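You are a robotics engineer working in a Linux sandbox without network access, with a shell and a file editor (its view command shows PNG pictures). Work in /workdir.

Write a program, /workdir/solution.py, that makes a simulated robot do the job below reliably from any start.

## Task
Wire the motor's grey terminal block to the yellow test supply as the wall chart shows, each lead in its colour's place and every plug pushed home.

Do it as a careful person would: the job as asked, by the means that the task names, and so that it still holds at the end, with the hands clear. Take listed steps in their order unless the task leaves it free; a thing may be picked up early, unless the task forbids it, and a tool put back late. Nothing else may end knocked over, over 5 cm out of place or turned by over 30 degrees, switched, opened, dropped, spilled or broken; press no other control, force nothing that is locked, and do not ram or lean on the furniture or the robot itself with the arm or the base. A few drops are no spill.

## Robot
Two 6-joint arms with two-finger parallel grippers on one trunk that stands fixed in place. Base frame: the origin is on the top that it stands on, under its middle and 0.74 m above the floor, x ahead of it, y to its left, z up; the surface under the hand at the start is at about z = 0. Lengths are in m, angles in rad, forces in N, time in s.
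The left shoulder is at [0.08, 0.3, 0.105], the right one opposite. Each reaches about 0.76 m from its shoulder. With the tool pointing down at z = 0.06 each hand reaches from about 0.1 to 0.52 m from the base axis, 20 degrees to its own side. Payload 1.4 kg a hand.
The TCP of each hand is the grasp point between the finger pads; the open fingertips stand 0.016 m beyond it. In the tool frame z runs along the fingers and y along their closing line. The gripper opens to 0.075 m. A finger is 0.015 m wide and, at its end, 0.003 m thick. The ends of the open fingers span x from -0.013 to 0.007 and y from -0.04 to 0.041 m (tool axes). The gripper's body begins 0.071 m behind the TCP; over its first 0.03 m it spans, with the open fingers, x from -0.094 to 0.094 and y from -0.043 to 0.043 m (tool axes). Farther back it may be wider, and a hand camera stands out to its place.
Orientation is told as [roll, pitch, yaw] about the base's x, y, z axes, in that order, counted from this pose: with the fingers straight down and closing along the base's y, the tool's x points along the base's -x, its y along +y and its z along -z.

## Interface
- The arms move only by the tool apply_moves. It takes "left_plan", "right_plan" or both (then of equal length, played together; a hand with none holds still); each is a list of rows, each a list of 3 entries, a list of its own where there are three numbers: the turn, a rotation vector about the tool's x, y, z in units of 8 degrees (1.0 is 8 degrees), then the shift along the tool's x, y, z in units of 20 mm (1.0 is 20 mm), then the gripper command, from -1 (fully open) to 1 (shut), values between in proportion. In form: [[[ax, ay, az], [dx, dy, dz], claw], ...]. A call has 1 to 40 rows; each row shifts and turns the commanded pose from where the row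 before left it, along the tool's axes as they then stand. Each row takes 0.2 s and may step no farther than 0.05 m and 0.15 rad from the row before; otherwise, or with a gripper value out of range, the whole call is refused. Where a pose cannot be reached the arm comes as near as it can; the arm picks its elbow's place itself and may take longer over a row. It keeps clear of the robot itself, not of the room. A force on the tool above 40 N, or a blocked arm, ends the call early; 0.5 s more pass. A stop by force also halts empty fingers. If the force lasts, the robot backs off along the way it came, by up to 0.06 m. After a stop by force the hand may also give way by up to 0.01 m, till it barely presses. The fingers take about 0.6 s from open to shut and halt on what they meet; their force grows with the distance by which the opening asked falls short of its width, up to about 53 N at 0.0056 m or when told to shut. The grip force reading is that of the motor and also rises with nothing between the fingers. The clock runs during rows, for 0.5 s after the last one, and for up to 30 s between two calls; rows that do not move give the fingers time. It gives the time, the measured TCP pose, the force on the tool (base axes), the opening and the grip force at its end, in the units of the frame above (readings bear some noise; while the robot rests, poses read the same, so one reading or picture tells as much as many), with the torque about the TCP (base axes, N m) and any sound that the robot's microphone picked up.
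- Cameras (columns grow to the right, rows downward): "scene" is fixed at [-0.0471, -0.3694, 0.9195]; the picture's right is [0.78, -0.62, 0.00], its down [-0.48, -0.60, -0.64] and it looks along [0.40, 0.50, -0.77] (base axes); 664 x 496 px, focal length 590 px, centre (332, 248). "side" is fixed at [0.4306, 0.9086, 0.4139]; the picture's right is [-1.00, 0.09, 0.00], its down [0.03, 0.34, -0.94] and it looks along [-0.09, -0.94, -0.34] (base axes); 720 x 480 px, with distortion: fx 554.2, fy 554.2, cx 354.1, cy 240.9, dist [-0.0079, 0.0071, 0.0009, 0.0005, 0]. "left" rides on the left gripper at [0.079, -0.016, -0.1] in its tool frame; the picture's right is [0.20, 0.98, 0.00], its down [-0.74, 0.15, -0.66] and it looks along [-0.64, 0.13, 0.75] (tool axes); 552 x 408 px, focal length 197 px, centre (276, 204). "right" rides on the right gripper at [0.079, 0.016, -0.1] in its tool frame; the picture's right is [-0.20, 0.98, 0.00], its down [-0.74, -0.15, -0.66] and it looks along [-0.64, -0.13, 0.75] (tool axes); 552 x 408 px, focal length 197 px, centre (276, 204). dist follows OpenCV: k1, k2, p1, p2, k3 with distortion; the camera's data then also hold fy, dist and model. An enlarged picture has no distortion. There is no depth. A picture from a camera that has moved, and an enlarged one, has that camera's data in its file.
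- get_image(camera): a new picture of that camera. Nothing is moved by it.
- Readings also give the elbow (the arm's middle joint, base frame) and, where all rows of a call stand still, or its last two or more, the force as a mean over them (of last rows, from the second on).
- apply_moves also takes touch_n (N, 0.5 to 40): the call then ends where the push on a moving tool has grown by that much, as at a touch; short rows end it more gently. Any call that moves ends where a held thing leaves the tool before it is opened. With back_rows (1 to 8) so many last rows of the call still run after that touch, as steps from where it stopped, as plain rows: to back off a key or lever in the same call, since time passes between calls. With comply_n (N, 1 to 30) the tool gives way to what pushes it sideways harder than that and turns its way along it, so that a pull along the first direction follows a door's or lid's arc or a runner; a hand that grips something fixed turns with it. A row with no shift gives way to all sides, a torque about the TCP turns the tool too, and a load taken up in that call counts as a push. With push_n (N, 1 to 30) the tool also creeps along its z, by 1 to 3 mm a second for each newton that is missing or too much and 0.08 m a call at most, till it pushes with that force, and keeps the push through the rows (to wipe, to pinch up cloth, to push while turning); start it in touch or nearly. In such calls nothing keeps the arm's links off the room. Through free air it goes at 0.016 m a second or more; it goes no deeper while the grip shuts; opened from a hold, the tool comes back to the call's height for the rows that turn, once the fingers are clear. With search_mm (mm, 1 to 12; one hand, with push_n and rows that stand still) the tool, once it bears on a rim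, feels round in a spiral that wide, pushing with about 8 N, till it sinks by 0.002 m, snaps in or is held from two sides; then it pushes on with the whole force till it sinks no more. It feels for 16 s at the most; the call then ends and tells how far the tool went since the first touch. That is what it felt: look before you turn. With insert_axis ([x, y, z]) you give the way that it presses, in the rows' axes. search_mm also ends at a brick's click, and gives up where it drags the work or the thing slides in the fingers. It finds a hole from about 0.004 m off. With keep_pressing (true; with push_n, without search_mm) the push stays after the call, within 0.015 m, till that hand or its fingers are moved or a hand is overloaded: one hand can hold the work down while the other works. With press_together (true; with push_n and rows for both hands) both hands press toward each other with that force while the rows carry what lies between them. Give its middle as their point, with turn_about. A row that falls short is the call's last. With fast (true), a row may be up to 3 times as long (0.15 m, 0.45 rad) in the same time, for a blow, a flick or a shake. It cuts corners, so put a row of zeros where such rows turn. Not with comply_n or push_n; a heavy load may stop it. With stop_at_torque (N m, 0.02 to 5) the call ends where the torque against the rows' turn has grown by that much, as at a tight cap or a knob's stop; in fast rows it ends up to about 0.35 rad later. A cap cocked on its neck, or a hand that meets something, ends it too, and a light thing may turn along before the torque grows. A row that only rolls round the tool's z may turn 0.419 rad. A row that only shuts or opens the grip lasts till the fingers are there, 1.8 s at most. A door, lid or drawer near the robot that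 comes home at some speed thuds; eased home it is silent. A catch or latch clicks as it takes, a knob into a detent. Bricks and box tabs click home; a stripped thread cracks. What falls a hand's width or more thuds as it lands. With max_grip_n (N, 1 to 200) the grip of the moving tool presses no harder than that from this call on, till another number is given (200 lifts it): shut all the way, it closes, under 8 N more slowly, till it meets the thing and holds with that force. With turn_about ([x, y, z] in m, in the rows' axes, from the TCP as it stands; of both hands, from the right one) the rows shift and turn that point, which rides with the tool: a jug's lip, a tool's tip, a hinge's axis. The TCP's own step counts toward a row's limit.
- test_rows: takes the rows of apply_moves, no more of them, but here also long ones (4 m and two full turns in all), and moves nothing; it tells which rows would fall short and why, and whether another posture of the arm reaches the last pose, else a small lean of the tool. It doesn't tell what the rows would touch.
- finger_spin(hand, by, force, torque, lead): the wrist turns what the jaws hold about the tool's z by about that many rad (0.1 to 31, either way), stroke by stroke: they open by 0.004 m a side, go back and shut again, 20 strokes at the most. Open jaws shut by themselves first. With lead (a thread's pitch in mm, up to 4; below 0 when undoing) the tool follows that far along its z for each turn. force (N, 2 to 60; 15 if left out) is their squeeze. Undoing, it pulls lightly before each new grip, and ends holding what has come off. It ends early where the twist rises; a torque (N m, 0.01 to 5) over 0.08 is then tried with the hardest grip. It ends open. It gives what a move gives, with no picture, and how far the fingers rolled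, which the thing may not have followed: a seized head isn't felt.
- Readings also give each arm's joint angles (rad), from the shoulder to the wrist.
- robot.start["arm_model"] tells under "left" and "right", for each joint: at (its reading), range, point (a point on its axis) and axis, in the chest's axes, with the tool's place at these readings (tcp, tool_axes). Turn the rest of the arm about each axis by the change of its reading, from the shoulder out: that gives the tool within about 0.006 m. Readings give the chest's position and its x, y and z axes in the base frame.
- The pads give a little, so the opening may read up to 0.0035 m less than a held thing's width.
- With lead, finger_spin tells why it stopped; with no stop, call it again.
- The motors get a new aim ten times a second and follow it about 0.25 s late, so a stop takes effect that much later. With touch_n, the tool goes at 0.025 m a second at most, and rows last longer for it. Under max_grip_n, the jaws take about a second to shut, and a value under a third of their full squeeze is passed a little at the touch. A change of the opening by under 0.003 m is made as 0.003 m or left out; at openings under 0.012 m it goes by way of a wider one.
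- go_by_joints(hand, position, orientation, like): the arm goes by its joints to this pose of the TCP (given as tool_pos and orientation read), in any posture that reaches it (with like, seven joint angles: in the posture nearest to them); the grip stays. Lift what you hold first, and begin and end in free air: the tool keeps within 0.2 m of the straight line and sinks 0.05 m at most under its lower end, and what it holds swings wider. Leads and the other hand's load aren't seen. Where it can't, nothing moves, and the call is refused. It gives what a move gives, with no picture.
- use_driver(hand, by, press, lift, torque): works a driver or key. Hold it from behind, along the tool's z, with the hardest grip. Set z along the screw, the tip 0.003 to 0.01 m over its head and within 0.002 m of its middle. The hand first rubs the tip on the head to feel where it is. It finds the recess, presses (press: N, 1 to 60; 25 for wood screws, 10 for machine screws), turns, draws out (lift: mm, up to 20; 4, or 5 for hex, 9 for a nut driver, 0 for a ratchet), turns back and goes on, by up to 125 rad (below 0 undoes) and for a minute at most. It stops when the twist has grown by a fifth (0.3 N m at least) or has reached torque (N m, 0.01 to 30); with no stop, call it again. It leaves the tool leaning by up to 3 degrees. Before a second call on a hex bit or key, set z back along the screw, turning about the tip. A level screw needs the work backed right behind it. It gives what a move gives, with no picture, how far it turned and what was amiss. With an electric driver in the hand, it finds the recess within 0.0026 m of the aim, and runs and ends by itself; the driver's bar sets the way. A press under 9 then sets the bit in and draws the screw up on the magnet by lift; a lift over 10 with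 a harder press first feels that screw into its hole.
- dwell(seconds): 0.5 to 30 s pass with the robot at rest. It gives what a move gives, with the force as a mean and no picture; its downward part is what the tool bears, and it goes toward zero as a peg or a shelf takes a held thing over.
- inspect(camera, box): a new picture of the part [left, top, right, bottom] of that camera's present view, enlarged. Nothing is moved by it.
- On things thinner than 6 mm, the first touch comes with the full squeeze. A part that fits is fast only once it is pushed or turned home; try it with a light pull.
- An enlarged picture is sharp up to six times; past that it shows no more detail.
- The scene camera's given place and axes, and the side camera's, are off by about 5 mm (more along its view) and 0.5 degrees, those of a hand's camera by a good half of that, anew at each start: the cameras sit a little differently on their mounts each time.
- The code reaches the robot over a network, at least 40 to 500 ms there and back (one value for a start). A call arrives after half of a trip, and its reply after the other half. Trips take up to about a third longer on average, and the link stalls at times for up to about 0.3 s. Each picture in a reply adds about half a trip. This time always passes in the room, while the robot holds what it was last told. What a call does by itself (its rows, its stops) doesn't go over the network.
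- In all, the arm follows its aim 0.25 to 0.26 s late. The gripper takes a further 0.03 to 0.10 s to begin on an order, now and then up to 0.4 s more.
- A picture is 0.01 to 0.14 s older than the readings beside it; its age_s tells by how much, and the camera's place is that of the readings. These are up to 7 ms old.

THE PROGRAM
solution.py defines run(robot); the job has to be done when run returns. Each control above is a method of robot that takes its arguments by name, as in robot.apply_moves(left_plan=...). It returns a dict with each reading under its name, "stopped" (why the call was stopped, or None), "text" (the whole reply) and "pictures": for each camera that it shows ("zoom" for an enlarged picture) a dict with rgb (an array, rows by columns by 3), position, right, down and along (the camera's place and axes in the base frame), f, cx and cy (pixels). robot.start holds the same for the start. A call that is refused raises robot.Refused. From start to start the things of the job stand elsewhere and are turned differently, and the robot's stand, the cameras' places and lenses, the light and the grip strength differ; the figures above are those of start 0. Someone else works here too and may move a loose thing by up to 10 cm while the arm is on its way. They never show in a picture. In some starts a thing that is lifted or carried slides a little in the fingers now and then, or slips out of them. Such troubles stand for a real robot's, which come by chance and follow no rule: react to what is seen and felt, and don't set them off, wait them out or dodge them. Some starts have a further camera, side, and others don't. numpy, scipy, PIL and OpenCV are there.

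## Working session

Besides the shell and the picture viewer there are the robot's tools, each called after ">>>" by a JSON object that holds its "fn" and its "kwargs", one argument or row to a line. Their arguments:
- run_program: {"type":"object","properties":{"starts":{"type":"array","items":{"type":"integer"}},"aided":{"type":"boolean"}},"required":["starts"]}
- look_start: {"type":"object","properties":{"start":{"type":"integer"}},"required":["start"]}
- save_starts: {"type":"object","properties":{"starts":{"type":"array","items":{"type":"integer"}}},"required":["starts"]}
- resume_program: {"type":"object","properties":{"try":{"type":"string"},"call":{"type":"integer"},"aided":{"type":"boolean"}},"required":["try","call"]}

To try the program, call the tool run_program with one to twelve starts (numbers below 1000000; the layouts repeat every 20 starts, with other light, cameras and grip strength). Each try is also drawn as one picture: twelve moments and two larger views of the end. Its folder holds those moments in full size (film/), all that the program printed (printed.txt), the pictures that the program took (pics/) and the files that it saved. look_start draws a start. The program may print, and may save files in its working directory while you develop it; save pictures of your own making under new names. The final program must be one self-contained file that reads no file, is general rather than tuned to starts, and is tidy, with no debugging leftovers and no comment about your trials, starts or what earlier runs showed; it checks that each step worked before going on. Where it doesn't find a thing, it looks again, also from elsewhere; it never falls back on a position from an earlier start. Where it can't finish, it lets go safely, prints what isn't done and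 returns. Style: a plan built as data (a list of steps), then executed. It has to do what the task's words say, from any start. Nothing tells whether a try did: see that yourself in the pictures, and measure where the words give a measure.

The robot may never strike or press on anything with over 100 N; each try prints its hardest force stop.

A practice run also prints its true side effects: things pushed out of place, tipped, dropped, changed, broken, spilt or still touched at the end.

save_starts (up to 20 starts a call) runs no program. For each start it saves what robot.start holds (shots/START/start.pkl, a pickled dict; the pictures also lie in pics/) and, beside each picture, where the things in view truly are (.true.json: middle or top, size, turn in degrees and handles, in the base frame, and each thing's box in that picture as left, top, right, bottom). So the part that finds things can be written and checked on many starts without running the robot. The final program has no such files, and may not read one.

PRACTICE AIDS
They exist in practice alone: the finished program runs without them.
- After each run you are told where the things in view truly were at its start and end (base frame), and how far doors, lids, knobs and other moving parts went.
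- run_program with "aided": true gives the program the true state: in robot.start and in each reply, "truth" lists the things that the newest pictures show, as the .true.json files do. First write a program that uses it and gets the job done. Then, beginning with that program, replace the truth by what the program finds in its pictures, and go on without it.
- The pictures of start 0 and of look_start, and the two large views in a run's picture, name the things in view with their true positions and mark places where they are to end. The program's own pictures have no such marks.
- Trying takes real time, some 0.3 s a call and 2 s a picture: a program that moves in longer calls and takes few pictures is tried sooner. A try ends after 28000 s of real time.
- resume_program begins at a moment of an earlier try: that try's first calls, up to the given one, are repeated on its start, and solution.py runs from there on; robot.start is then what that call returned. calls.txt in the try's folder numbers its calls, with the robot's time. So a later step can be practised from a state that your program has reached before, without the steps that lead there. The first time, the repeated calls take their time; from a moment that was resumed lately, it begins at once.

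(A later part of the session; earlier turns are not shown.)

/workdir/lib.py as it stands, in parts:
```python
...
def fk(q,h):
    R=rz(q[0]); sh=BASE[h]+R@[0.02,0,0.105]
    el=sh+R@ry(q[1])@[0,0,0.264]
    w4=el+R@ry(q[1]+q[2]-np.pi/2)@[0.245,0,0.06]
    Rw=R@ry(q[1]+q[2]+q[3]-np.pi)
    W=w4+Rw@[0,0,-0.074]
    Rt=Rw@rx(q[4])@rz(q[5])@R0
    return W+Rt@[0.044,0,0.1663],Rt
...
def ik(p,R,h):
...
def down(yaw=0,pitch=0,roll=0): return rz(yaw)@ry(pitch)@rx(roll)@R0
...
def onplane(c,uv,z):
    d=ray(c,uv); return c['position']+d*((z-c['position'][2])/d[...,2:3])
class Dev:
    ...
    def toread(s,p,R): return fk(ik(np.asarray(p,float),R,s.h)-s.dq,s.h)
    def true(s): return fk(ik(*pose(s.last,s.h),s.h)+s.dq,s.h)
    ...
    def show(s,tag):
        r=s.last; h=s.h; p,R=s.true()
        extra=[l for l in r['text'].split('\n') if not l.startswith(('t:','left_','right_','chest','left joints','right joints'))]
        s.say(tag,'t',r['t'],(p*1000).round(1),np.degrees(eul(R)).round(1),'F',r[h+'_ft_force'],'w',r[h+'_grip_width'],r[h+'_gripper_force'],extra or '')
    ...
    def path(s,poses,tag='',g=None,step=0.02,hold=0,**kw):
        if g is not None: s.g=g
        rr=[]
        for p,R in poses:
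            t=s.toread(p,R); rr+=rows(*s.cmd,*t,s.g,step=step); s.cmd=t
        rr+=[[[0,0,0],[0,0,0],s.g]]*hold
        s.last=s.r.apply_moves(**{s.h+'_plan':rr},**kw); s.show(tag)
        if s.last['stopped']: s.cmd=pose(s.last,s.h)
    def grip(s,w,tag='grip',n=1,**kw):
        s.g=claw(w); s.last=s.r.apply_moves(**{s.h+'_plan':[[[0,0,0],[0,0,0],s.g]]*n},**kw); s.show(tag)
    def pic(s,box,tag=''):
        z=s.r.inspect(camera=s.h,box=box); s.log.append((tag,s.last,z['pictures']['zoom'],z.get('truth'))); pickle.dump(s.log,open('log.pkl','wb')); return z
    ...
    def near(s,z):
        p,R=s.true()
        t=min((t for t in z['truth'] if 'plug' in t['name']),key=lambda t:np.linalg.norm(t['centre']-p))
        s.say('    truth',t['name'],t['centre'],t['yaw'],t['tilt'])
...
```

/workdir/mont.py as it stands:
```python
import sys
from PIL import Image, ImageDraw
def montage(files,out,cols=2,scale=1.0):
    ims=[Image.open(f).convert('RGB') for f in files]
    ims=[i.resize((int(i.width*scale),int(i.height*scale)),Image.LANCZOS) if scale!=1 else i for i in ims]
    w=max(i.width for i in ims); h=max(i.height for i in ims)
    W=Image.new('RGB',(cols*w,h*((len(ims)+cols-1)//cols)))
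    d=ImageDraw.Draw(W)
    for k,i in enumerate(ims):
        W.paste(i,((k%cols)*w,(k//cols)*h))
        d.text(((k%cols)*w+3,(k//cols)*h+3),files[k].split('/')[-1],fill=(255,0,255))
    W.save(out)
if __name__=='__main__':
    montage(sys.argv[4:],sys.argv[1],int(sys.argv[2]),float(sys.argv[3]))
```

View /workdir/start0/pics/000_scene.png

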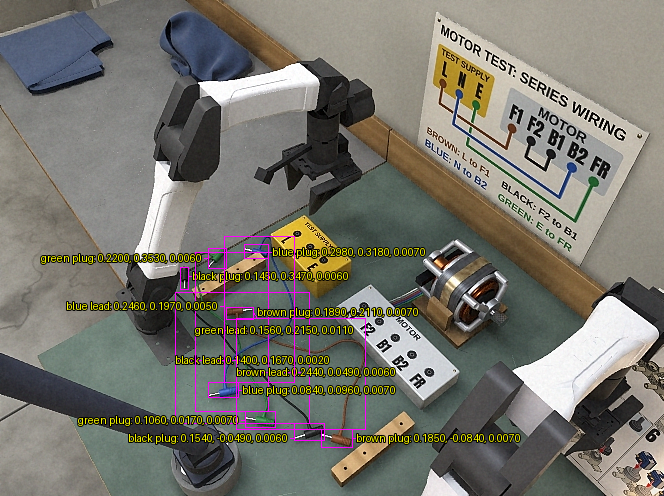

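```bash
cd /workdir && ls shots/0 shots/0/pics v | head -80; cat shots/0/pics/000_scene.true.json | head -60; cat runs/009_start1/dev.txt | head -80
```

```text
shots/0:
pics
start.pkl

shots/0/pics:
000_left.json
000_left.png
000_left.true.json
000_right.json
000_right.png
000_right.true.json
000_scene.json
000_scene.png
000_scene.true.json
000_side.json
000_side.png
000_side.true.json

v:
a.png
scene0.png
scene1.png
scene2.png
scene3.png
scene4.png
{"time_s": 0.0, "things": [{"name": "black lead", "centre": [0.14, 0.167, 0.002], "corners": [[0.121, 0.358, 0.003], [0.162, -0.039, 0.005], [0.162, -0.039, 0.005], [0.133, 0.359, 0.005]], "top_z": 0.005, "box": [175, 292, 309, 423]}, {"name": "black plug", "centre": [0.145, 0.347, 0.006], "size": [0.022, 0.013, 0.049], "yaw": 152.0, "tilt": 90, "foot_top_z": [-0.001, 0.013], "box": [180, 267, 188, 289]}, {"name": "black plug", "centre": [0.154, -0.049, 0.006], "size": [0.022, 0.013, 0.049], "yaw": 72.0, "tilt": 90, "foot_top_z": [-0.001, 0.013], "box": [294, 423, 324, 440]}, {"name": "green lead", "centre": [0.156, 0.215, 0.011], "corners": [[0.118, 0.021, 0.007], [0.122, 0.023, 0.008], [0.217, 0.374, 0.002], [0.198, 0.379, 0.004]], "top_z": 0.027, "box": [195, 252, 268, 411]}, {"name": "green plug", "centre": [0.22, 0.353, 0.006], "size": [0.022, 0.013, 0.049], "yaw": 112.0, "tilt": 90, "foot_top_z": [-0.003, 0.014], "box": [208, 248, 226, 268]}, {"name": "green plug", "centre": [0.106, 0.017, 0.007], "size": [0.022, 0.013, 0.049], "yaw": 41.0, "tilt": 90, "foot_top_z": [0.0, 0.014], "box": [245, 411, 275, 427]}, {"name": "brown lead", "centre": [0.244, 0.049, 0.006], "corners": [[0.176, 0.199, 0.007], [0.198, -0.08, 0.007], [0.313, -0.001, 0.007], [0.179, 0.202, 0.007]], "top_z": 0.013, "box": [236, 318, 365, 429]}, {"name":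 "brown plug", "centre": [0.189, 0.211, 0.007], "size": [0.022, 0.013, 0.049], "yaw": -120.0, "tilt": 90, "foot_top_z": [0.0, 0.013], "box": [226, 307, 253, 319]}, {"name": "brown plug", "centre": [0.185, -0.084, 0.007], "size": [0.022, 0.013, 0.049], "yaw": 36.0, "tilt": 90, "foot_top_z": [0.0, 0.013], "box": [321, 429, 352, 447]}, {"name": "blue lead", "centre": [0.246, 0.197, 0.005], "corners": [[0.093, 0.105, 0.009], [0.093, 0.105, 0.009], [0.336, 0.325, 0.006], [0.333, 0.329, 0.012]], "top_z": 0.014, "box": [224, 236, 294, 382]}, {"name": "blue plug", "centre": [0.298, 0.318, 0.007], "size": [0.022, 0.013, 0.049], "yaw": 35.0, "tilt": 90, "foot_top_z": [-0.002, 0.016], "box": [244, 244, 268, 258]}, {"name": "blue plug", "centre": [0.084, 0.096, 0.007], "size": [0.022, 0.013, 0.049], "yaw": 65.0, "tilt": 90, "foot_top_z": [-0.001, 0.015], "box": [208, 382, 238, 397]}, {"name": "inlet filter", "centre": [0.365, -0.3, 0.014], "size": [0.024, 0.024, 0.028], "yaw": -90.0, "tilt": 0, "foot_top_z": [0.0, 0.028]}, {"name": "valve diaphragm", "centre": [0.3, -0.325, 0.007], "size": [0.024, 0.024, 0.013], "yaw": 90.0, "tilt": 0, "foot_top_z": [0.0, 0.013]}, {"name": "valve plunger", "centre": [0.287, -0.26, 0.019], "size": [0.007, 0.007, 0.032], "yaw": 90.0, "tilt": 0, "foot_top_z": [0.003, 0.035]}, {"name": "valve plunger", "centre": [0.245, -0.26, 0.019], "size": [0.007, 0.007, 0.032], "yaw": 90.0, "tilt": 0, "foot_top_z": [0.003, 0.035]}]}jump t 1.5 [151.3 212.2  73.4] [-0.3  0.5  2.9] F [1.3, -0.5, 2.1] w 0.075 0.1 
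grip t 2.8 [151.4 212.1  73.5] [-0.4  0.6  2.9] F [0.8, 0.5, 0.5] w 0.0258 0.1 
settle t 5.5 [151.3 212.7  31.7] [-0.   0.1  2.9] F [0.1, 0.2, -0.2] w 0.0258 0.0 
    err [ 0.  -0.7  0.7]
touch t 7.8 [151.7 212.3  11.5] [-0.   0.1  2.9] F [0.1, 0.7, 0.9] w 0.0258 0.1 ["stopped in row 2 (left hand): the force on the tool changed by as much as was asked; the commanded pose now lies on the row's line, as far along as the tool got"]
grip t 10.2 [151.8 212.5  11.5] [-0.   0.1  3. ] F [-1.1, -0.2, 1.5] w 0.0123 6.9 
lift t 11.9 [150.8 214.1  87.5] [0.3 0.5 3. ] F [-0.5, 0.3, -1.3] w 0.0123 7.2 
jump t 13.9 [285.8 283.7  90.5] [ 0.  44.7 89.4] F [-1.9, -1.9, -0.4] w 0.0126 7.3 
low t 15.6 [289.4 285.9  42.9] [-0.8 44.3 88.8] F [-0.2, 0.0, 0.8] w 0.0126 7.9 
    truth black plug [0.299, 0.297, 0.027] -2.0 45
piv t 17.0 [289.6 291.3  40.9] [-0.5 44.8 89.6] F [-1.0, -1.4, 0.9] w 0.0123 7.0 
   lag [-0.4 -2.3  0.2]
    truth black plug [0.299, 0.302, 0.024] -2.0 45
piv t 18.7 [289.3 297.3  49.1] [ 0.1 45.7 90. ] F [0.1, -3.0, -0.2] w 0.0123 7.0 
   lag [-0.7 -5.3  1.5]
    truth black plug [0.298, 0.307, 0.032] -2.0 41
piv t 20.3 [286.9 306.1  54. ] [ 1.2 37.7 90.9] F [-0.1, -1.4, -1.1] w 0.0123 6.6 
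   lag [-3.1 -5.9  2.1]
    truth black plug [0.295, 0.313, 0.035] -3.0 23
piv t 21.9 [288.4 312.9  55.3] [ 0.5 22.4 90.1] F [1.8, 1.3, -0.1] w 0.0123 6.4 
   lag [-1.6 -5.1  2.2]
    truth black plug [0.296, 0.316, 0.036] -16.0 12
piv t 23.8 [288.2 314.9  53.2] [ 0.5 -4.1 89.5] F [0.9, -1.6, 0.5] w 0.0123 5.9 
   lag [-1.8 -8.3  1.3]
    truth black plug [0.295, 0.318, 0.034] -16.0 6
grip t 25.0 [288.3 315.   53.1] [ 0.5 -4.2 89.4] F [1.4, -0.2, 0.6] w 0.0112 59.6 
off t 26.3 [288.8 301.8  96.7] [ 0.6 -6.  89.7] F [0.1, 0.8, -0.6] w 0.0112 60.4 
    truth black plug [0.295, 0.307, 0.078] -15.0 8
jump t 28.4 [409.5  75.1 115.8] [  0.4 -12.5 -44.9] F [-4.9, 4.3, -2.2] w 0.0112 59.9 
settle t 31.4 [409.3  74.9  90.2] [ -0.2 -11.8 -44.8] F [-3.2, 1.3, -1.7] w 0.0112 60.0 
    err [-0.4  1.  -0.8]
    truth black plug [0.411, 0.068, 0.071] -149.0 15
jump t 33.3 [253.6 147.4  99.7] [ 0.2 -0.2 -0.6] F [3.0, -1.4, 1.4] w 0.0112 59.6 
jump t 34.3 [250.  148.9  64.7] [ 0.2 -0.5 -0.7] F [0.7, -0.3, 1.6] w 0.0112 60.0 
grip t 35.4 [250.1 149.7  63. ] [ 0.1 -0.4 -0.6] F [1.4, -0.2, 1.1] w 0.0302 0.1 
jump t 36.5 [248.4 151.1  94.3] [ 0.5  0.3 -0.6] F [-0.9, -1.2, -2.6] w 0.0302 0.1 
jump t 37.8 [228.7 -21.7  73.3] [   0.4   -0.3 -102.7] F [-2.5, 4.2, -1.2] w 0.0302 0.0 
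grip t 38.7 [228.5 -22.7  73.5] [   0.5   -0.5 -102.8] F [-1.9, 2.1, 0.1] w 0.0263 0.1 
settle t 41.5 [229.  -22.6  31.7] [   0.     0.1 -103. ] F [-1.1, 1.0, -0.6] w 0.0263 0.0 
    err [-0.2 -0.5  0.7]
touch t 44.0 [229.6 -23.7  13.8] [   0.4   -0.4 -103. ] F [0.3, -0.7, 0.8] w 0.0263 0.1 ["stopped in row 2 (left hand): the force on the tool changed by as much as was asked; the commanded pose now lies on the row's line, as far along as the tool got"]
grip t 45.7 [229.  -22.3  13.7] [   0.1   -0.2 -102.9] F [-1.4, 0.4, 0.2] w 0.0123 5.8 
lift t 47.2 [229.1 -19.7  83.6] [  -1.     1.4 -103. ] F [-1.3, 3.4, -2.2] w 0.0123 5.9 
jump t 49.4 [293.7 289.7  88.4] [  1.3 -44.7 -90.8] F [0.0, -0.3, 0.2] w 0.0123 5.7 
low t 51.1 [291.5 289.7  40.2] [  0.5 -45.  -90.3] F [0.4, -1.5, 1.9] w 0.0123 5.4 
    truth green plug [0.302, 0.299, 0.025] -6.0 45
piv t 52.6 [291.4 294.   37.8] [  1.  -45.3 -90.7] F [-2.0, -3.0, -0.1] w 0.0123 5.4 
   lag [ 1.4 -3.9  1.3]
    truth green plug [0.302, 0.303, 0.023] -6.0 45
piv t 54.0 [290.9 294.3  38. ] [  0.5 -45.5 -90.2] F [-1.1, -3.5, -0.2] w 0.0123 5.5 ['left hand out of reach, approached as far as the arm can: row 2 (row 2: joint 6 at its end (1 is at the shoulder); short by 0.006 m and 0.0 rad)']
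   lag [  0.9 -12.5  -5.3]
    truth green plug [0.301, 0.303, 0.023] -6.0 45
piv t 55.7 [286.1 300.4  44.1] [ -1.5 -37.6 -88.6] F [0.5, -1.3, -2.0] w 0.0123 5.6 
   lag [ -3.9 -16.5  -4.4]
    truth green plug [0.296, 0.306, 0.026] -12.0 34
piv t 57.3 [292.2 308.   46.8] [  0.2 -22.3 -90.1] F [3.9, -0.5, 4.2] w 0.0123 6.1 
   lag [  2.2 -15.6  -4.2]
    truth blue plug [0.29, 0.323, 0.028] -44.0 75
piv t 58.7 [292.4 317.9  46.8] [  0.  -18.6 -89.7] F [3.4, 1.1, 1.4] w 0.0123 6.2 
   lag [  2.4 -13.   -4.5]
    truth blue plug [0.289, 0.327, 0.027] -38.0 85
grip t 60.5 [292.2 318.6  46.7] [  0.  -18.3 -89.7] F [2.0, -0.8, 0.5] w 0.0115 55.7 
off t 61.8 [290.8 300.8  92.5] [ -0.5 -17.6 -89.5] F [0.1, 0.5, -2.6] w 0.0115 55.0 
    truth green plug [0.298, 0.292, 0.07] -14.0 7
jump t 63.8 [405.9 234.7 129.2] [ -0.5 -11.9 -45. ] F [-4.5, 0.3, -2.1] w 0.0115 56.5 
settle t 66.7 [408.6 233.9 106.4] [ -0.3 -11.8 -45. ] F [-0.6, 0.6, -0.3] w 0.0115 55.9 
    err [-1.1  0.6 -0.4]
    truth green plug [0.419, 0.234, 0.084] 30.0 2
```

```bash
cd /workdir && python3 mont.py v/a.png 3 1 $(for i in 1 2 3 4 5 6; do echo shots/$i/pics/000_scene.png; done) && ls runs/009_start1/pics | head -50; ls runs/010_start1/ runs/010_start1/pics; cat runs/010_start1/dev.txt
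```

```text
000_left.json
000_left.png
000_right.json
000_right.png
000_scene.json
000_scene.png
000_side.json
000_side.png
003_zoom.json
003_zoom.png
006_zoom.json
006_zoom.png
011_zoom.json
011_zoom.png
014_zoom.json
014_zoom.png
017_zoom.json
017_zoom.png
019_zoom.json
019_zoom.png
021_zoom.json
021_zoom.png
023_zoom.json
023_zoom.png
026_zoom.json
026_zoom.png
029_zoom.json
029_zoom.png
030_zoom.json
030_zoom.png
033_zoom.json
033_zoom.png
034_zoom.json
034_zoom.png
036_zoom.json
036_zoom.png
037_zoom.json
037_zoom.png
045_zoom.json
045_zoom.png
048_zoom.json
048_zoom.png
053_zoom.json
053_zoom.png
056_zoom.json
056_zoom.png
059_zoom.json
059_zoom.png
061_zoom.json
061_zoom.png
runs/010_start1/:
calls.txt
dev.txt
film
film.png
log.pkl
pics
printed.txt
solution.py

runs/010_start1/pics:
080_zoom.json
080_zoom.png
084_zoom.json
084_zoom.png
085_zoom.json
085_zoom.png
087_zoom.json
087_zoom.png
088_zoom.json
088_zoom.png
091_zoom.json
091_zoom.png
092_zoom.json
092_zoom.png
094_zoom.json
094_zoom.png
095_zoom.json
095_zoom.png
start t 68.6 [408.6 233.8 106.5] [ -0.3 -11.8 -44.9] F [-0.9, 0.6, -1.2] w 0.0115 55.5 
search t 86.3 [408.  236.9 101.1] [  0.5 -14.3 -44.8] F [-1.8, -1.2, 8.0] w 0.0115 55.9 ['the left tool went since the first touch: [-0.0012, 0.0011, -0.0004]']
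    truth green plug [0.419, 0.234, 0.08] 30.0 4
push t 89.6 [406.7 237.4  99.5] [  1.3 -15.9 -45. ] F [-3.1, -0.1, 23.7] w 0.0115 56.2 
    truth green plug [0.419, 0.234, 0.08] 30.0 6
grip t 91.4 [401.9 238.9  64.4] [ -0.7 -12.7 -44.9] F [-2.9, -0.5, 9.0] w 0.0244 0.1 
    truth green plug [0.421, 0.229, 0.075] -45.0 6
up t 93.2 [405.1 241.7  81.2] [ -0.5 -12.4 -45. ] F [-2.2, -0.9, -1.1] w 0.0244 0.1 
    truth green plug [0.423, 0.229, 0.075] -46.0 12
```

View /workdir/v/a.png

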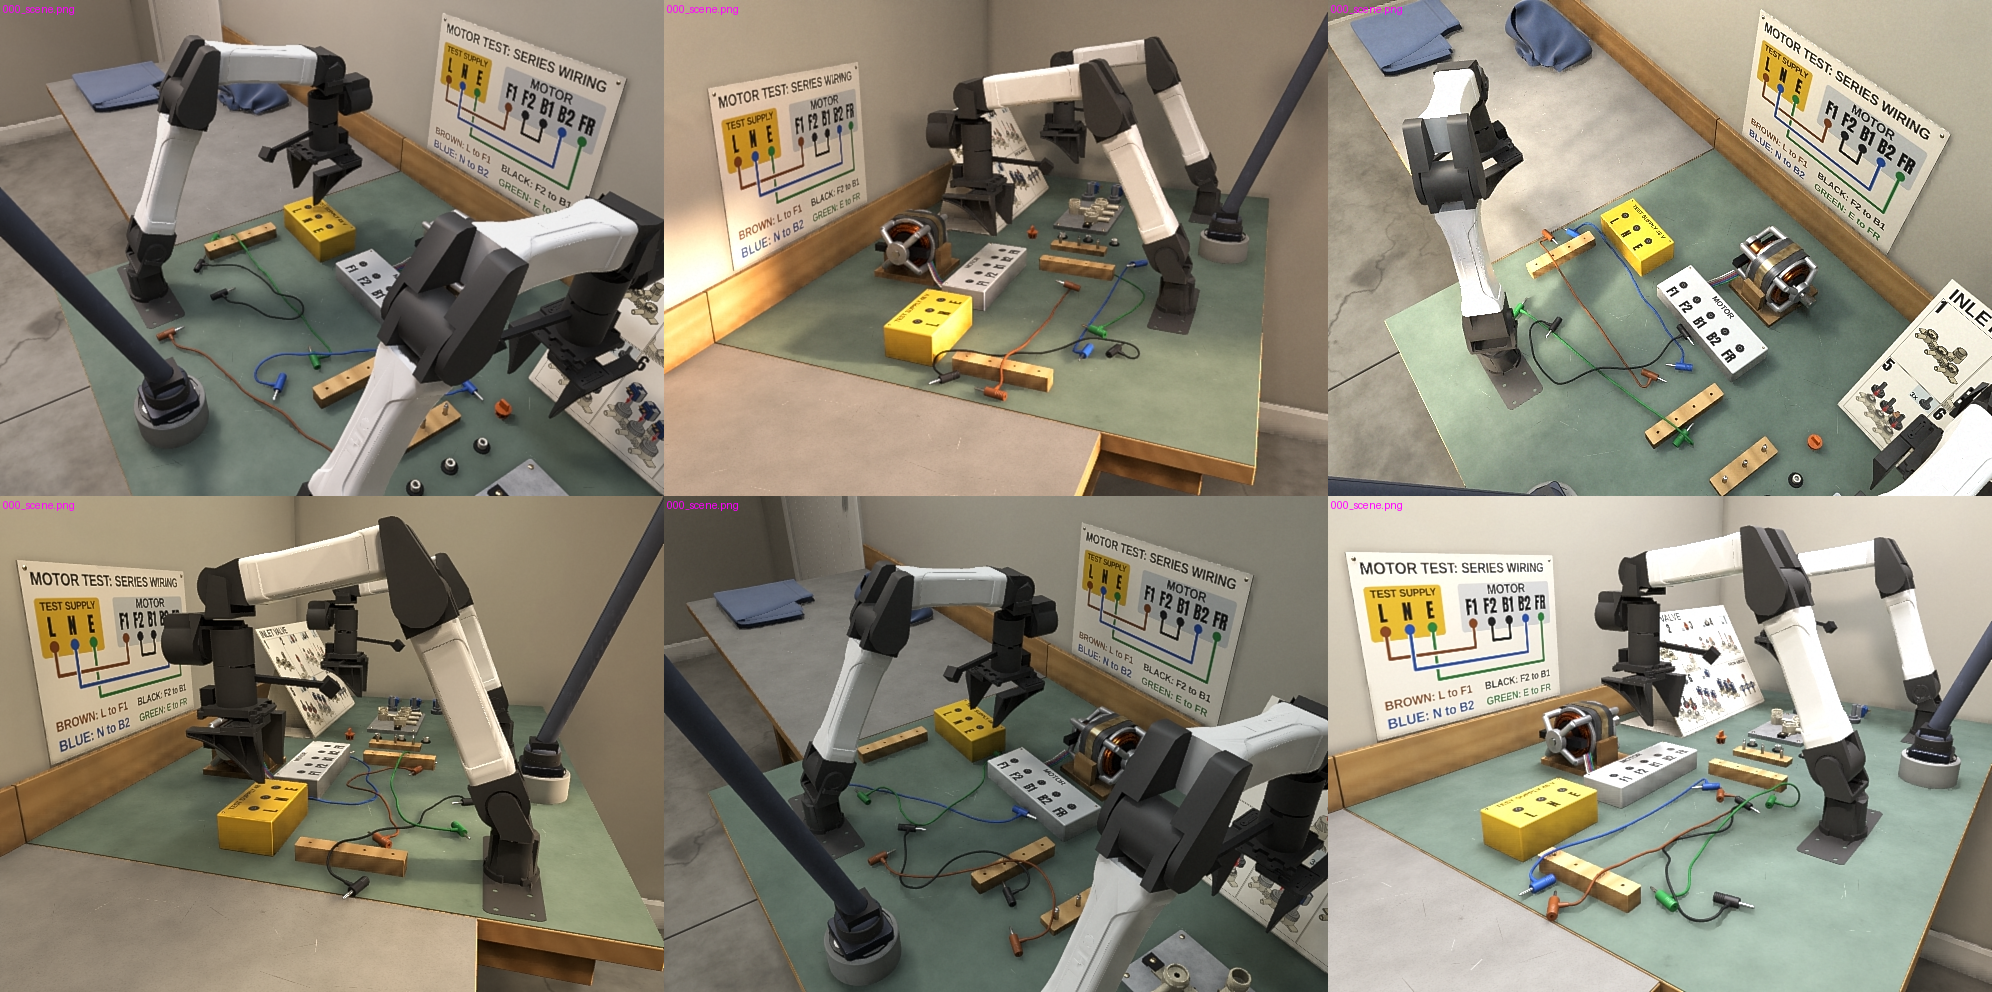

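```bash
cd /workdir && P=runs/009_start1/pics; Q=runs/010_start1/pics; ls $P | grep png | tail -12; python3 mont.py v/a.png 3 1 $P/003_zoom.png $P/006_zoom.png $P/029_zoom.png $P/036_zoom.png $Q/080_zoom.png $Q/084_zoom.png $Q/085_zoom.png $Q/091_zoom.png $Q/095_zoom.png; tail -5 runs/009_start1/calls.txt
```

```text
056_zoom.png
059_zoom.png
061_zoom.png
063_zoom.png
065_zoom.png
068_zoom.png
071_zoom.png
072_zoom.png
075_zoom.png
076_zoom.png
078_zoom.png
079_zoom.png
64 64.0 s inspect
65 64.3 s inspect
66 66.7 s apply_moves
67 66.9 s inspect
68 67.2 s inspect
```

View /workdir/v/a.png

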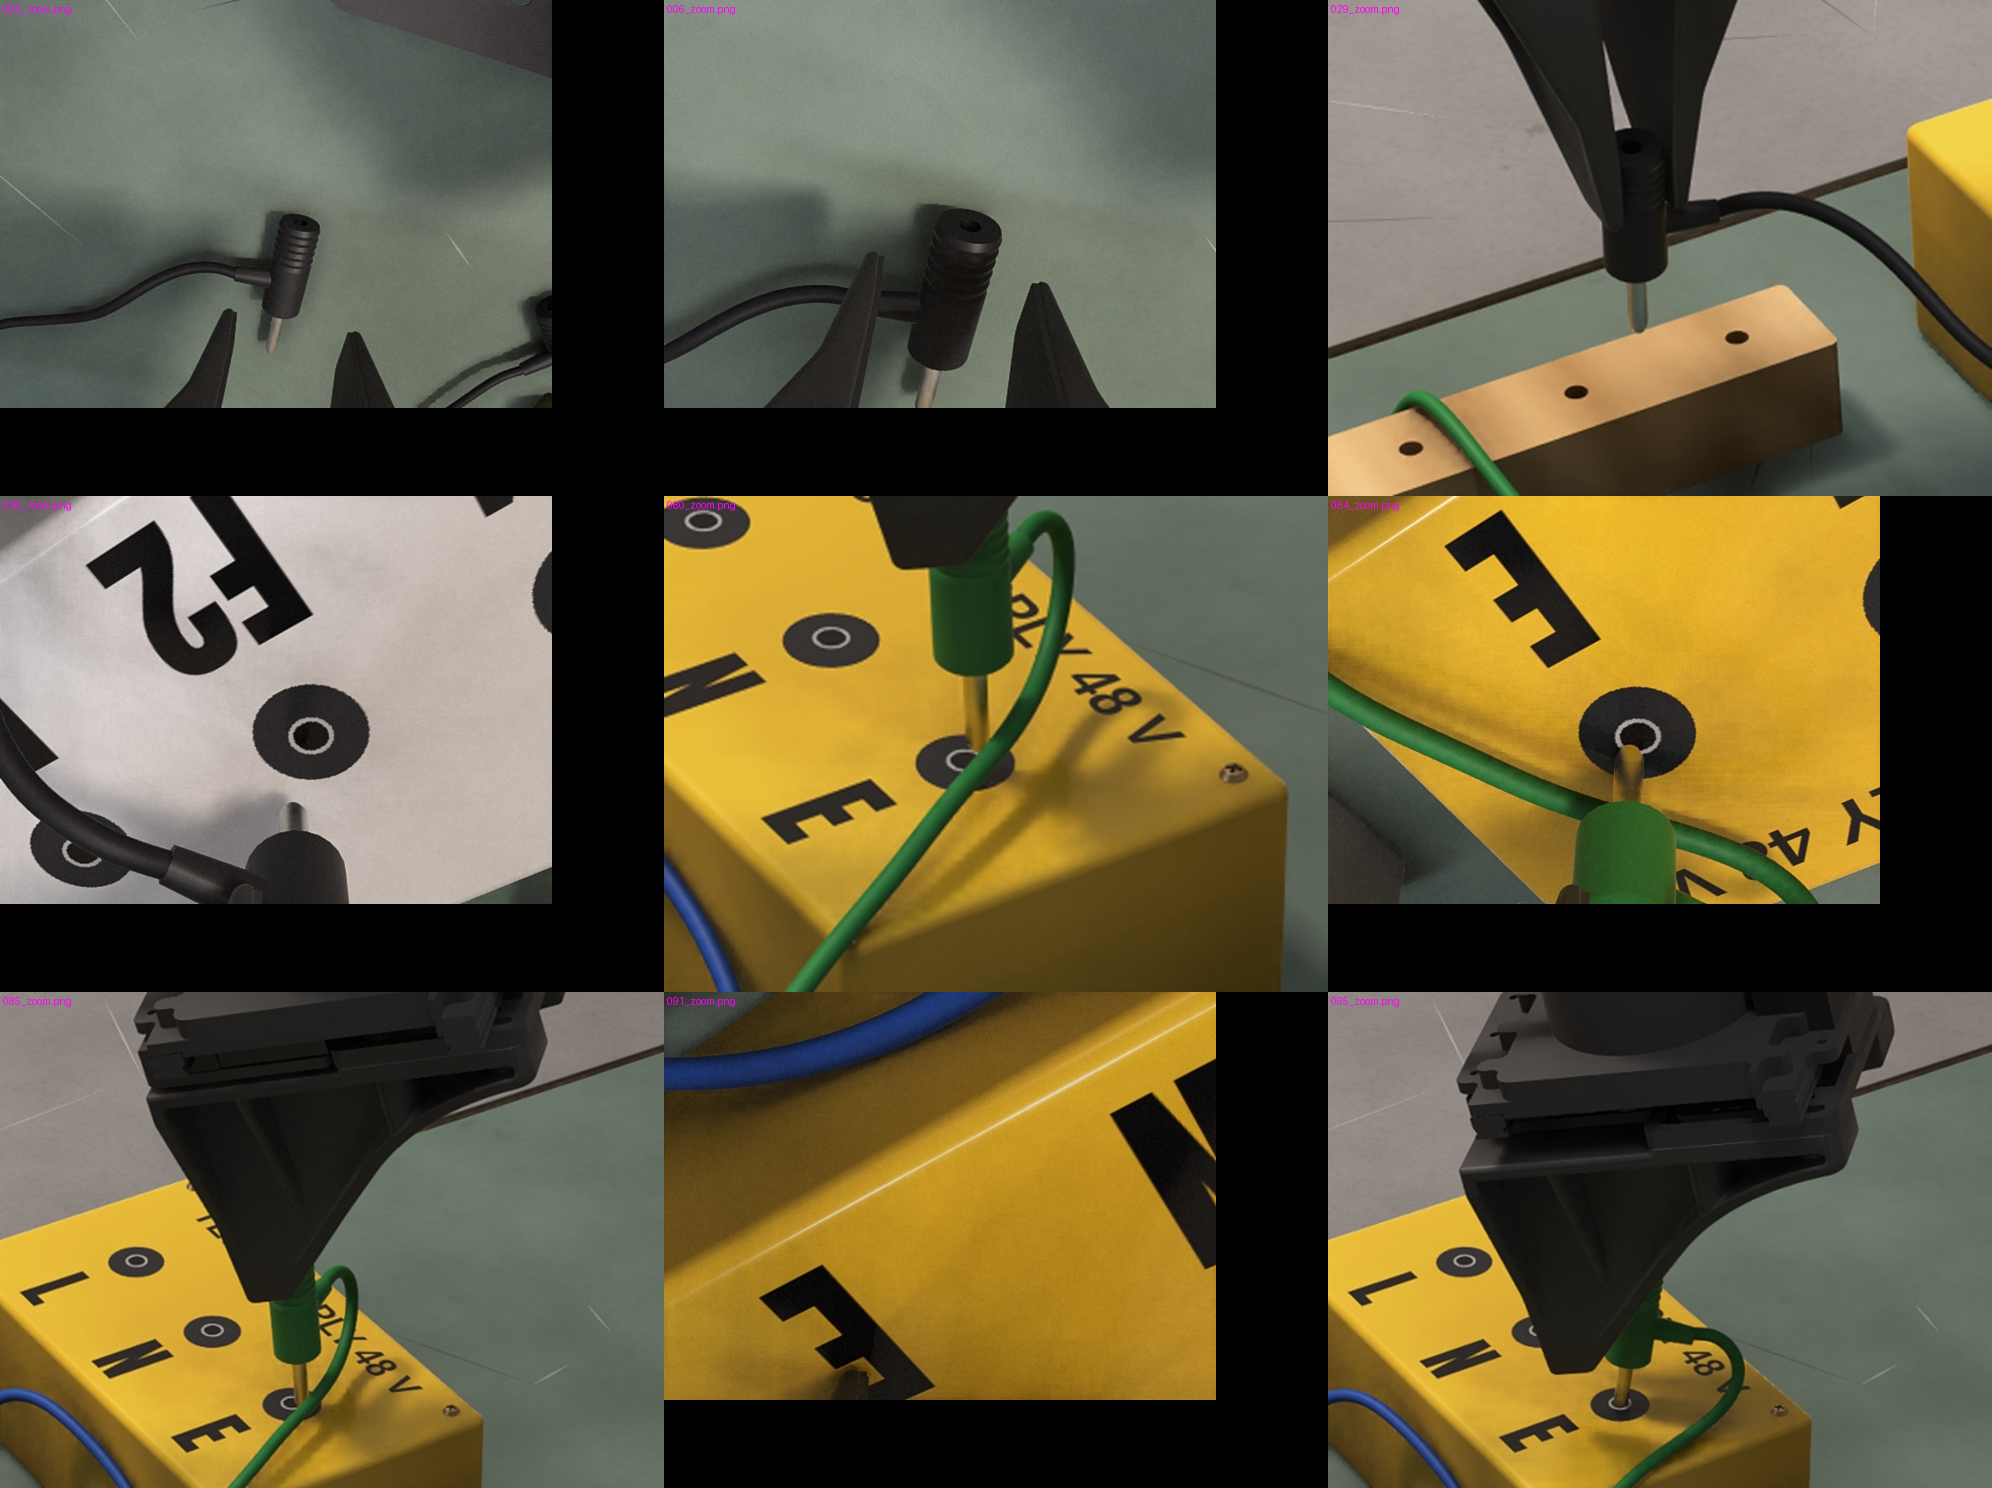

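```bash
cd /workdir && cat > solution.py <<'EOF'
import sys; sys.path.insert(0,'/workdir')
from lib import *
K=np.array([0,0,1.])
KP=np.array([80,80,80,10,10,10.])
def jac(q,h,pt):
    p0,R0_=fk(q,h); J=np.zeros((3,6))
    for i in range(6):
        d=np.zeros(6); d[i]=1e-5; p,R=fk(q+d,h); J[:,i]=(p+R@pt-p0-R0_@pt)/1e-5
    return J
def run(robot):
    A=Dev(robot,'left',np.radians([-0.5,0.1,1.3,-1.1,0.4,0.9])); A.g=1
    A.last=robot.dwell(seconds=0.5); A.show('start')
    A.cmd=A.toread(np.array([0.4097,0.2333,0.1068]),down(np.radians(-45),np.radians(-12)))
    p,R=np.array([0.4097,0.2333,0.1068]),down(np.radians(-45),np.radians(-12))
    def pics():
        A.near(A.pic([230,110,322,178])); robot.inspect(camera='scene',box=[290,170,380,238])
    pics()
    for dz in (0.003,0.006,0.009,0.012):
        A.path([(p-K*dz,R)],'down',hold=2); A.near(A.pic([230,110,322,178]))
    pics()
    q=ik(*A.true(),'left'); pt=R.T@(-K*0.04)
    J=jac(q,'left',pt)
    for F in (5,10,14,18,22,26,30,20,10,0):
        qq=ik(*A.true(),'left') if F else ik(*A.true(),'left')
        qq=q+np.linalg.pinv(J)@np.array([0,0,A.true()[0][2]-fk(q,'left')[0][2]])*0
        t=fk(ik(np.r_[p[:2],A.true()[0][2]],R,'left')+J.T@(-K*F)/KP,'left')
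        A.path([t],'push%d'%F,hold=2); A.near(A.pic([230,110,322,178]))
    pics()
    A.grip(0.025); pics()
    p,R=A.true()
    A.path([(p+K*0.03,R)],'up'); pics()
EOF
```

```text
(no output)
```

>>> {"fn": "resume_program", "kwargs": {
  "try": "009_start1",
  "call": 68,
  "aided": true
}}

```text
start 1: the program ran to its end; ended at 98 s after 41 calls; force stops 0; side effects: none; picture: runs/011_start1/film.png
truly, at the start (base frame, m): black lead middle [0.232, 0.179, 0.006]; black plug middle [0.174, 0.316, 0.007], turned -43.0 degrees; black plug middle [0.173, 0.21, 0.007], turned -87.0 degrees; green lead middle [0.261, 0.178, 0.008]; green plug middle [0.233, 0.381, 0.007], turned -46.0 degrees; green plug middle [0.237, -0.008, 0.006], turned -13.0 degrees; brown lead middle [0.123, -0.04, 0.005]; brown plug middle [0.056, 0.163, 0.006], turned -88.0 degrees; brown plug middle [0.195, -0.179, 0.008], turned -81.0 degrees; blue lead middle [0.273, -0.057, 0.008]; blue plug middle [0.152, -0.03, 0.006], turned 135.0 degrees; blue plug middle [0.401, -0.195, 0.007], turned 179.0 degrees; inlet filter middle [0.415, -0.25, 0.014], turned -90.0 degrees; valve diaphragm middle [0.35, -0.275, 0.007], turned 90.0 degrees; valve plunger middle [0.337, -0.21, 0.019], turned 90.0 degrees; valve diaphragm middle [0.29, -0.275, 0.007], turned 90.0 degrees
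truly, at the end (base frame, m): black lead middle [0.291, 0.234, 0.011]; black plug middle [0.162, 0.312, 0.008], turned -5.0 degrees; black plug middle [0.236, 0.228, 0.008], turned -46.0 degrees; green lead middle [0.318, 0.245, 0.029]; green plug middle [0.229, 0.391, 0.007], turned -36.0 degrees; green plug middle [0.421, 0.23, 0.075], turned -41.0 degrees; brown lead middle [0.123, -0.04, 0.005]; brown plug middle [0.056, 0.163, 0.006], turned -88.0 degrees; brown plug middle [0.195, -0.179, 0.008], turned -81.0 degrees; blue lead middle [0.357, 0.118, 0.013]; blue plug middle [0.338, 0.313, 0.023], turned -22.0 degrees; blue plug middle [0.349, -0.093, 0.007], turned 121.0 degrees; inlet filter middle [0.415, -0.25, 0.014], turned -90.0 degrees; valve diaphragm middle [0.35, -0.275, 0.007], turned 90.0 degrees; valve plunger middle [0.337, -0.21, 0.019], turned 90.0 degrees; valve diaphragm middle [0.29, -0.275, 0.007], turned 90.0 degrees
```

```bash
cd /workdir && cat runs/011_start1/dev.txt
```

```text
start t 68.6 [408.6 233.8 106.5] [ -0.3 -11.8 -44.9] F [-0.9, 0.6, -1.2] w 0.0115 55.5 
    truth green plug [0.419, 0.234, 0.084] 30.0 2
down t 70.5 [408.7 233.9 106.4] [ -0.3 -11.8 -44.9] F [0.1, 0.3, 0.8] w 0.0115 55.8 
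    truth green plug [0.419, 0.234, 0.084] 30.0 2
down t 72.1 [408.4 234.4 104.7] [ -0.3 -11.8 -44.9] F [0.0, -0.6, 1.1] w 0.0115 56.0 
    truth green plug [0.419, 0.234, 0.082] 30.0 2
down t 73.8 [408.1 234.1 102.3] [ -0.3 -11.8 -44.9] F [0.3, 0.0, 2.2] w 0.0115 55.9 
    truth green plug [0.419, 0.234, 0.08] 30.0 2
down t 75.4 [408.1 233.9 102.1] [ -0.3 -11.8 -44.9] F [0.8, -0.3, 4.3] w 0.0115 55.9 
    truth green plug [0.419, 0.234, 0.08] 30.0 2
    truth green plug [0.419, 0.234, 0.08] 30.0 2
push5 t 77.8 [408.  234.4 101.9] [ -0.3 -11.7 -44.9] F [-3.2, -0.2, 2.5] w 0.0115 56.4 
    truth green plug [0.419, 0.234, 0.08] 30.0 2
push10 t 79.4 [407.8 234.1 101.7] [ -0.3 -11.6 -44.9] F [0.6, -0.4, 11.1] w 0.0115 56.0 
    truth green plug [0.419, 0.234, 0.08] 30.0 2
push14 t 81.1 [407.6 233.9 101.3] [ -0.3 -11.6 -44.9] F [0.2, 0.1, 14.4] w 0.0115 55.5 
    truth green plug [0.419, 0.234, 0.08] 30.0 2
push18 t 82.7 [407.4 233.3 100.6] [ -0.4 -11.5 -44.9] F [-2.5, 1.0, 17.7] w 0.0115 56.4 
    truth green plug [0.419, 0.234, 0.08] 30.0 2
push22 t 84.3 [407.3 233.8 100.3] [ -0.4 -11.6 -44.9] F [-2.0, 0.5, 20.6] w 0.0115 55.2 
    truth green plug [0.419, 0.234, 0.08] 30.0 2
push26 t 86.0 [405.7 234.2  98.1] [ -0.6 -11.2 -44.9] F [-1.0, 0.7, 24.6] w 0.0115 55.5 
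    truth green plug [0.419, 0.234, 0.08] 30.0 2
push30 t 87.6 [405.3 234.5  94.9] [ -1.  -10.7 -44.8] F [-0.1, 0.4, 29.0] w 0.0115 56.3 
    truth green plug [0.419, 0.234, 0.08] 30.0 2
push20 t 89.4 [407.  233.9 100.4] [ -0.3 -11.8 -44.9] F [-0.1, 0.3, 21.5] w 0.0115 55.9 
    truth green plug [0.419, 0.234, 0.08] 30.0 3
push10 t 91.2 [407.5 233.6 101.4] [ -0.1 -12.  -44.9] F [-1.6, 0.8, 8.4] w 0.0115 56.1 
    truth green plug [0.419, 0.234, 0.08] 30.0 3
push0 t 93.1 [407.8 233.3 102.5] [  0.1 -12.1 -45. ] F [-0.5, 0.4, 0.7] w 0.0115 55.9 
    truth green plug [0.419, 0.234, 0.08] 30.0 3
    truth green plug [0.419, 0.234, 0.08] 30.0 3
grip t 95.1 [407.8 233.2 102.5] [  0.1 -12.1 -45. ] F [-0.7, 0.6, 0.1] w 0.0244 0.0 
    truth green plug [0.421, 0.23, 0.075] -41.0 5
up t 96.9 [406.7 233.7 128.9] [ -0. -12. -45.] F [-3.3, 1.2, -3.0] w 0.0244 0.1 
    truth green plug [0.421, 0.23, 0.075] -41.0 5
```

```bash
cd /workdir && Q=runs/011_start1/pics; ls $Q | grep png | tr '\n' ' '; F=($(ls $Q/*zoom.png)); python3 mont.py v/a.png 3 1 ${F[0]} ${F[1]} ${F[3]} ${F[6]} ${F[7]} ${F[14]} ${F[19]} ${F[20]} ${F[21]}
```

```text
081_zoom.png 083_zoom.png 084_zoom.png 086_zoom.png 089_zoom.png 091_zoom.png 093_zoom.png 094_zoom.png 095_zoom.png 098_zoom.png 100_zoom.png 102_zoom.png 104_zoom.png 107_zoom.png 109_zoom.png 111_zoom.png 114_zoom.png 116_zoom.png 118_zoom.png 119_zoom.png 120_zoom.png 123_zoom.png 124_zoom.png 126_zoom.png 127_zoom.png 
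```

View /workdir/v/a.png

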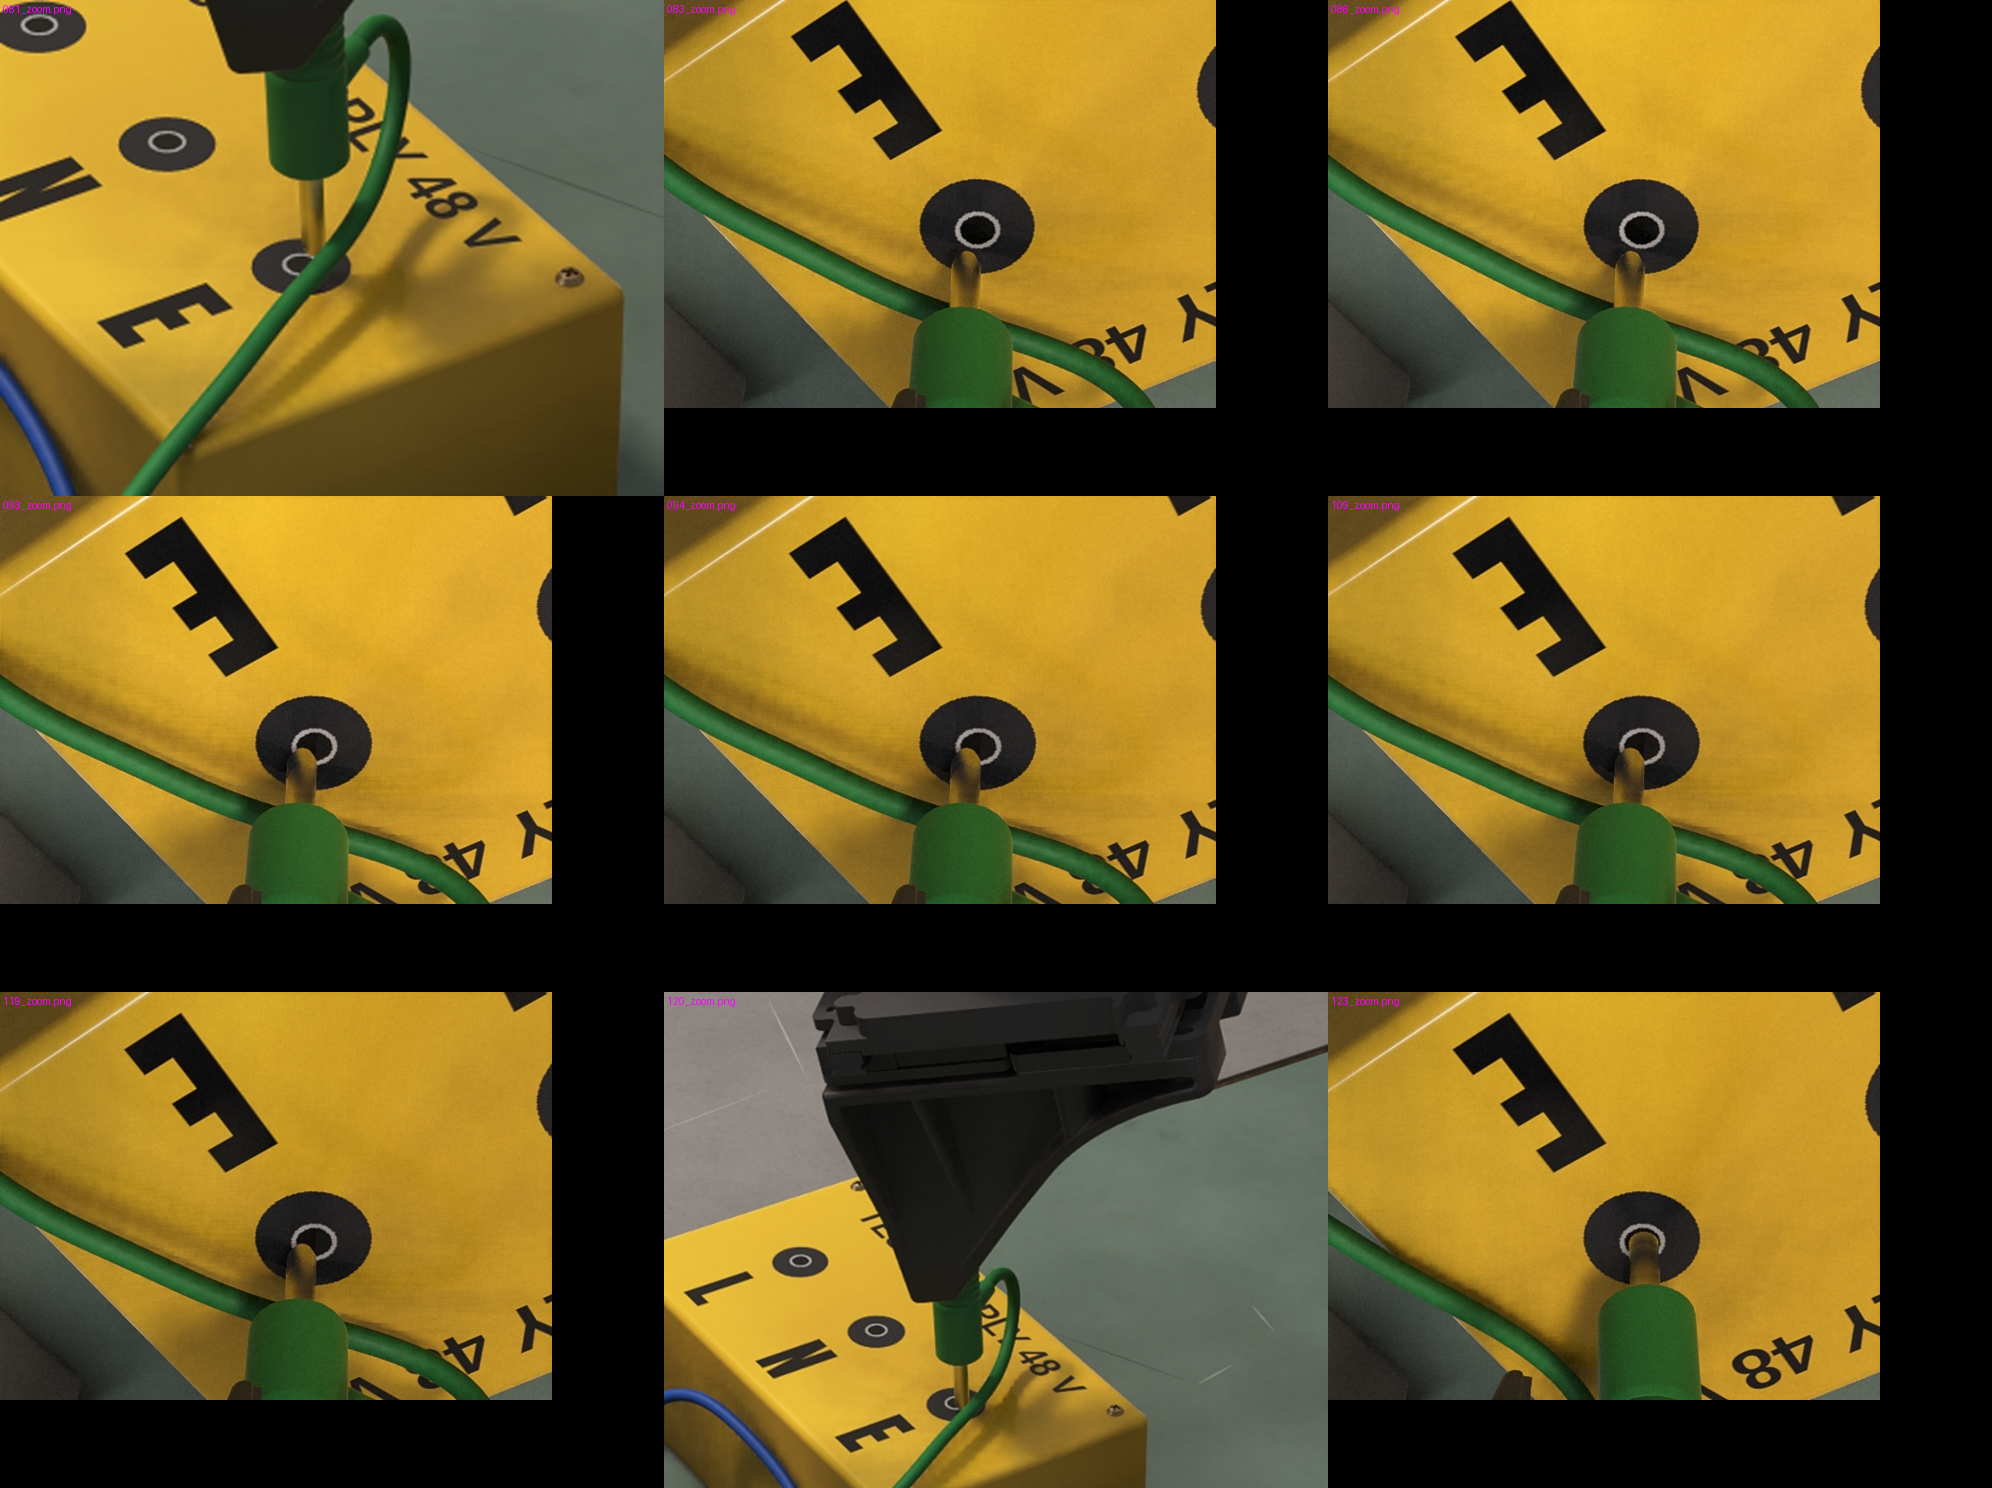

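```bash
cd /workdir && python3 - <<'EOF'
s=open('solution.py').read()
s=s.replace("""    pics()
    for dz in (0.003,0.006,0.009,0.012):""","""    c=A.pic([230,110,322,178])['pictures']['zoom']
    d=onplane(c,[313,250],0.052)-onplane(c,[302,262],0.052); A.say(d)
    p=A.true()[0]+d
    A.settle(p+K*0.001,R); pics()
    for dz in (0.003,0.006,0.009,0.012):""")
s=s.replace("(5,10,14,18,22,26,30,20,10,0)","(5,8,11,14,17,20,24,28,10,0,-4,0)")
open('solution.py','w').write(s)
EOF
```

```text
(no output)
```

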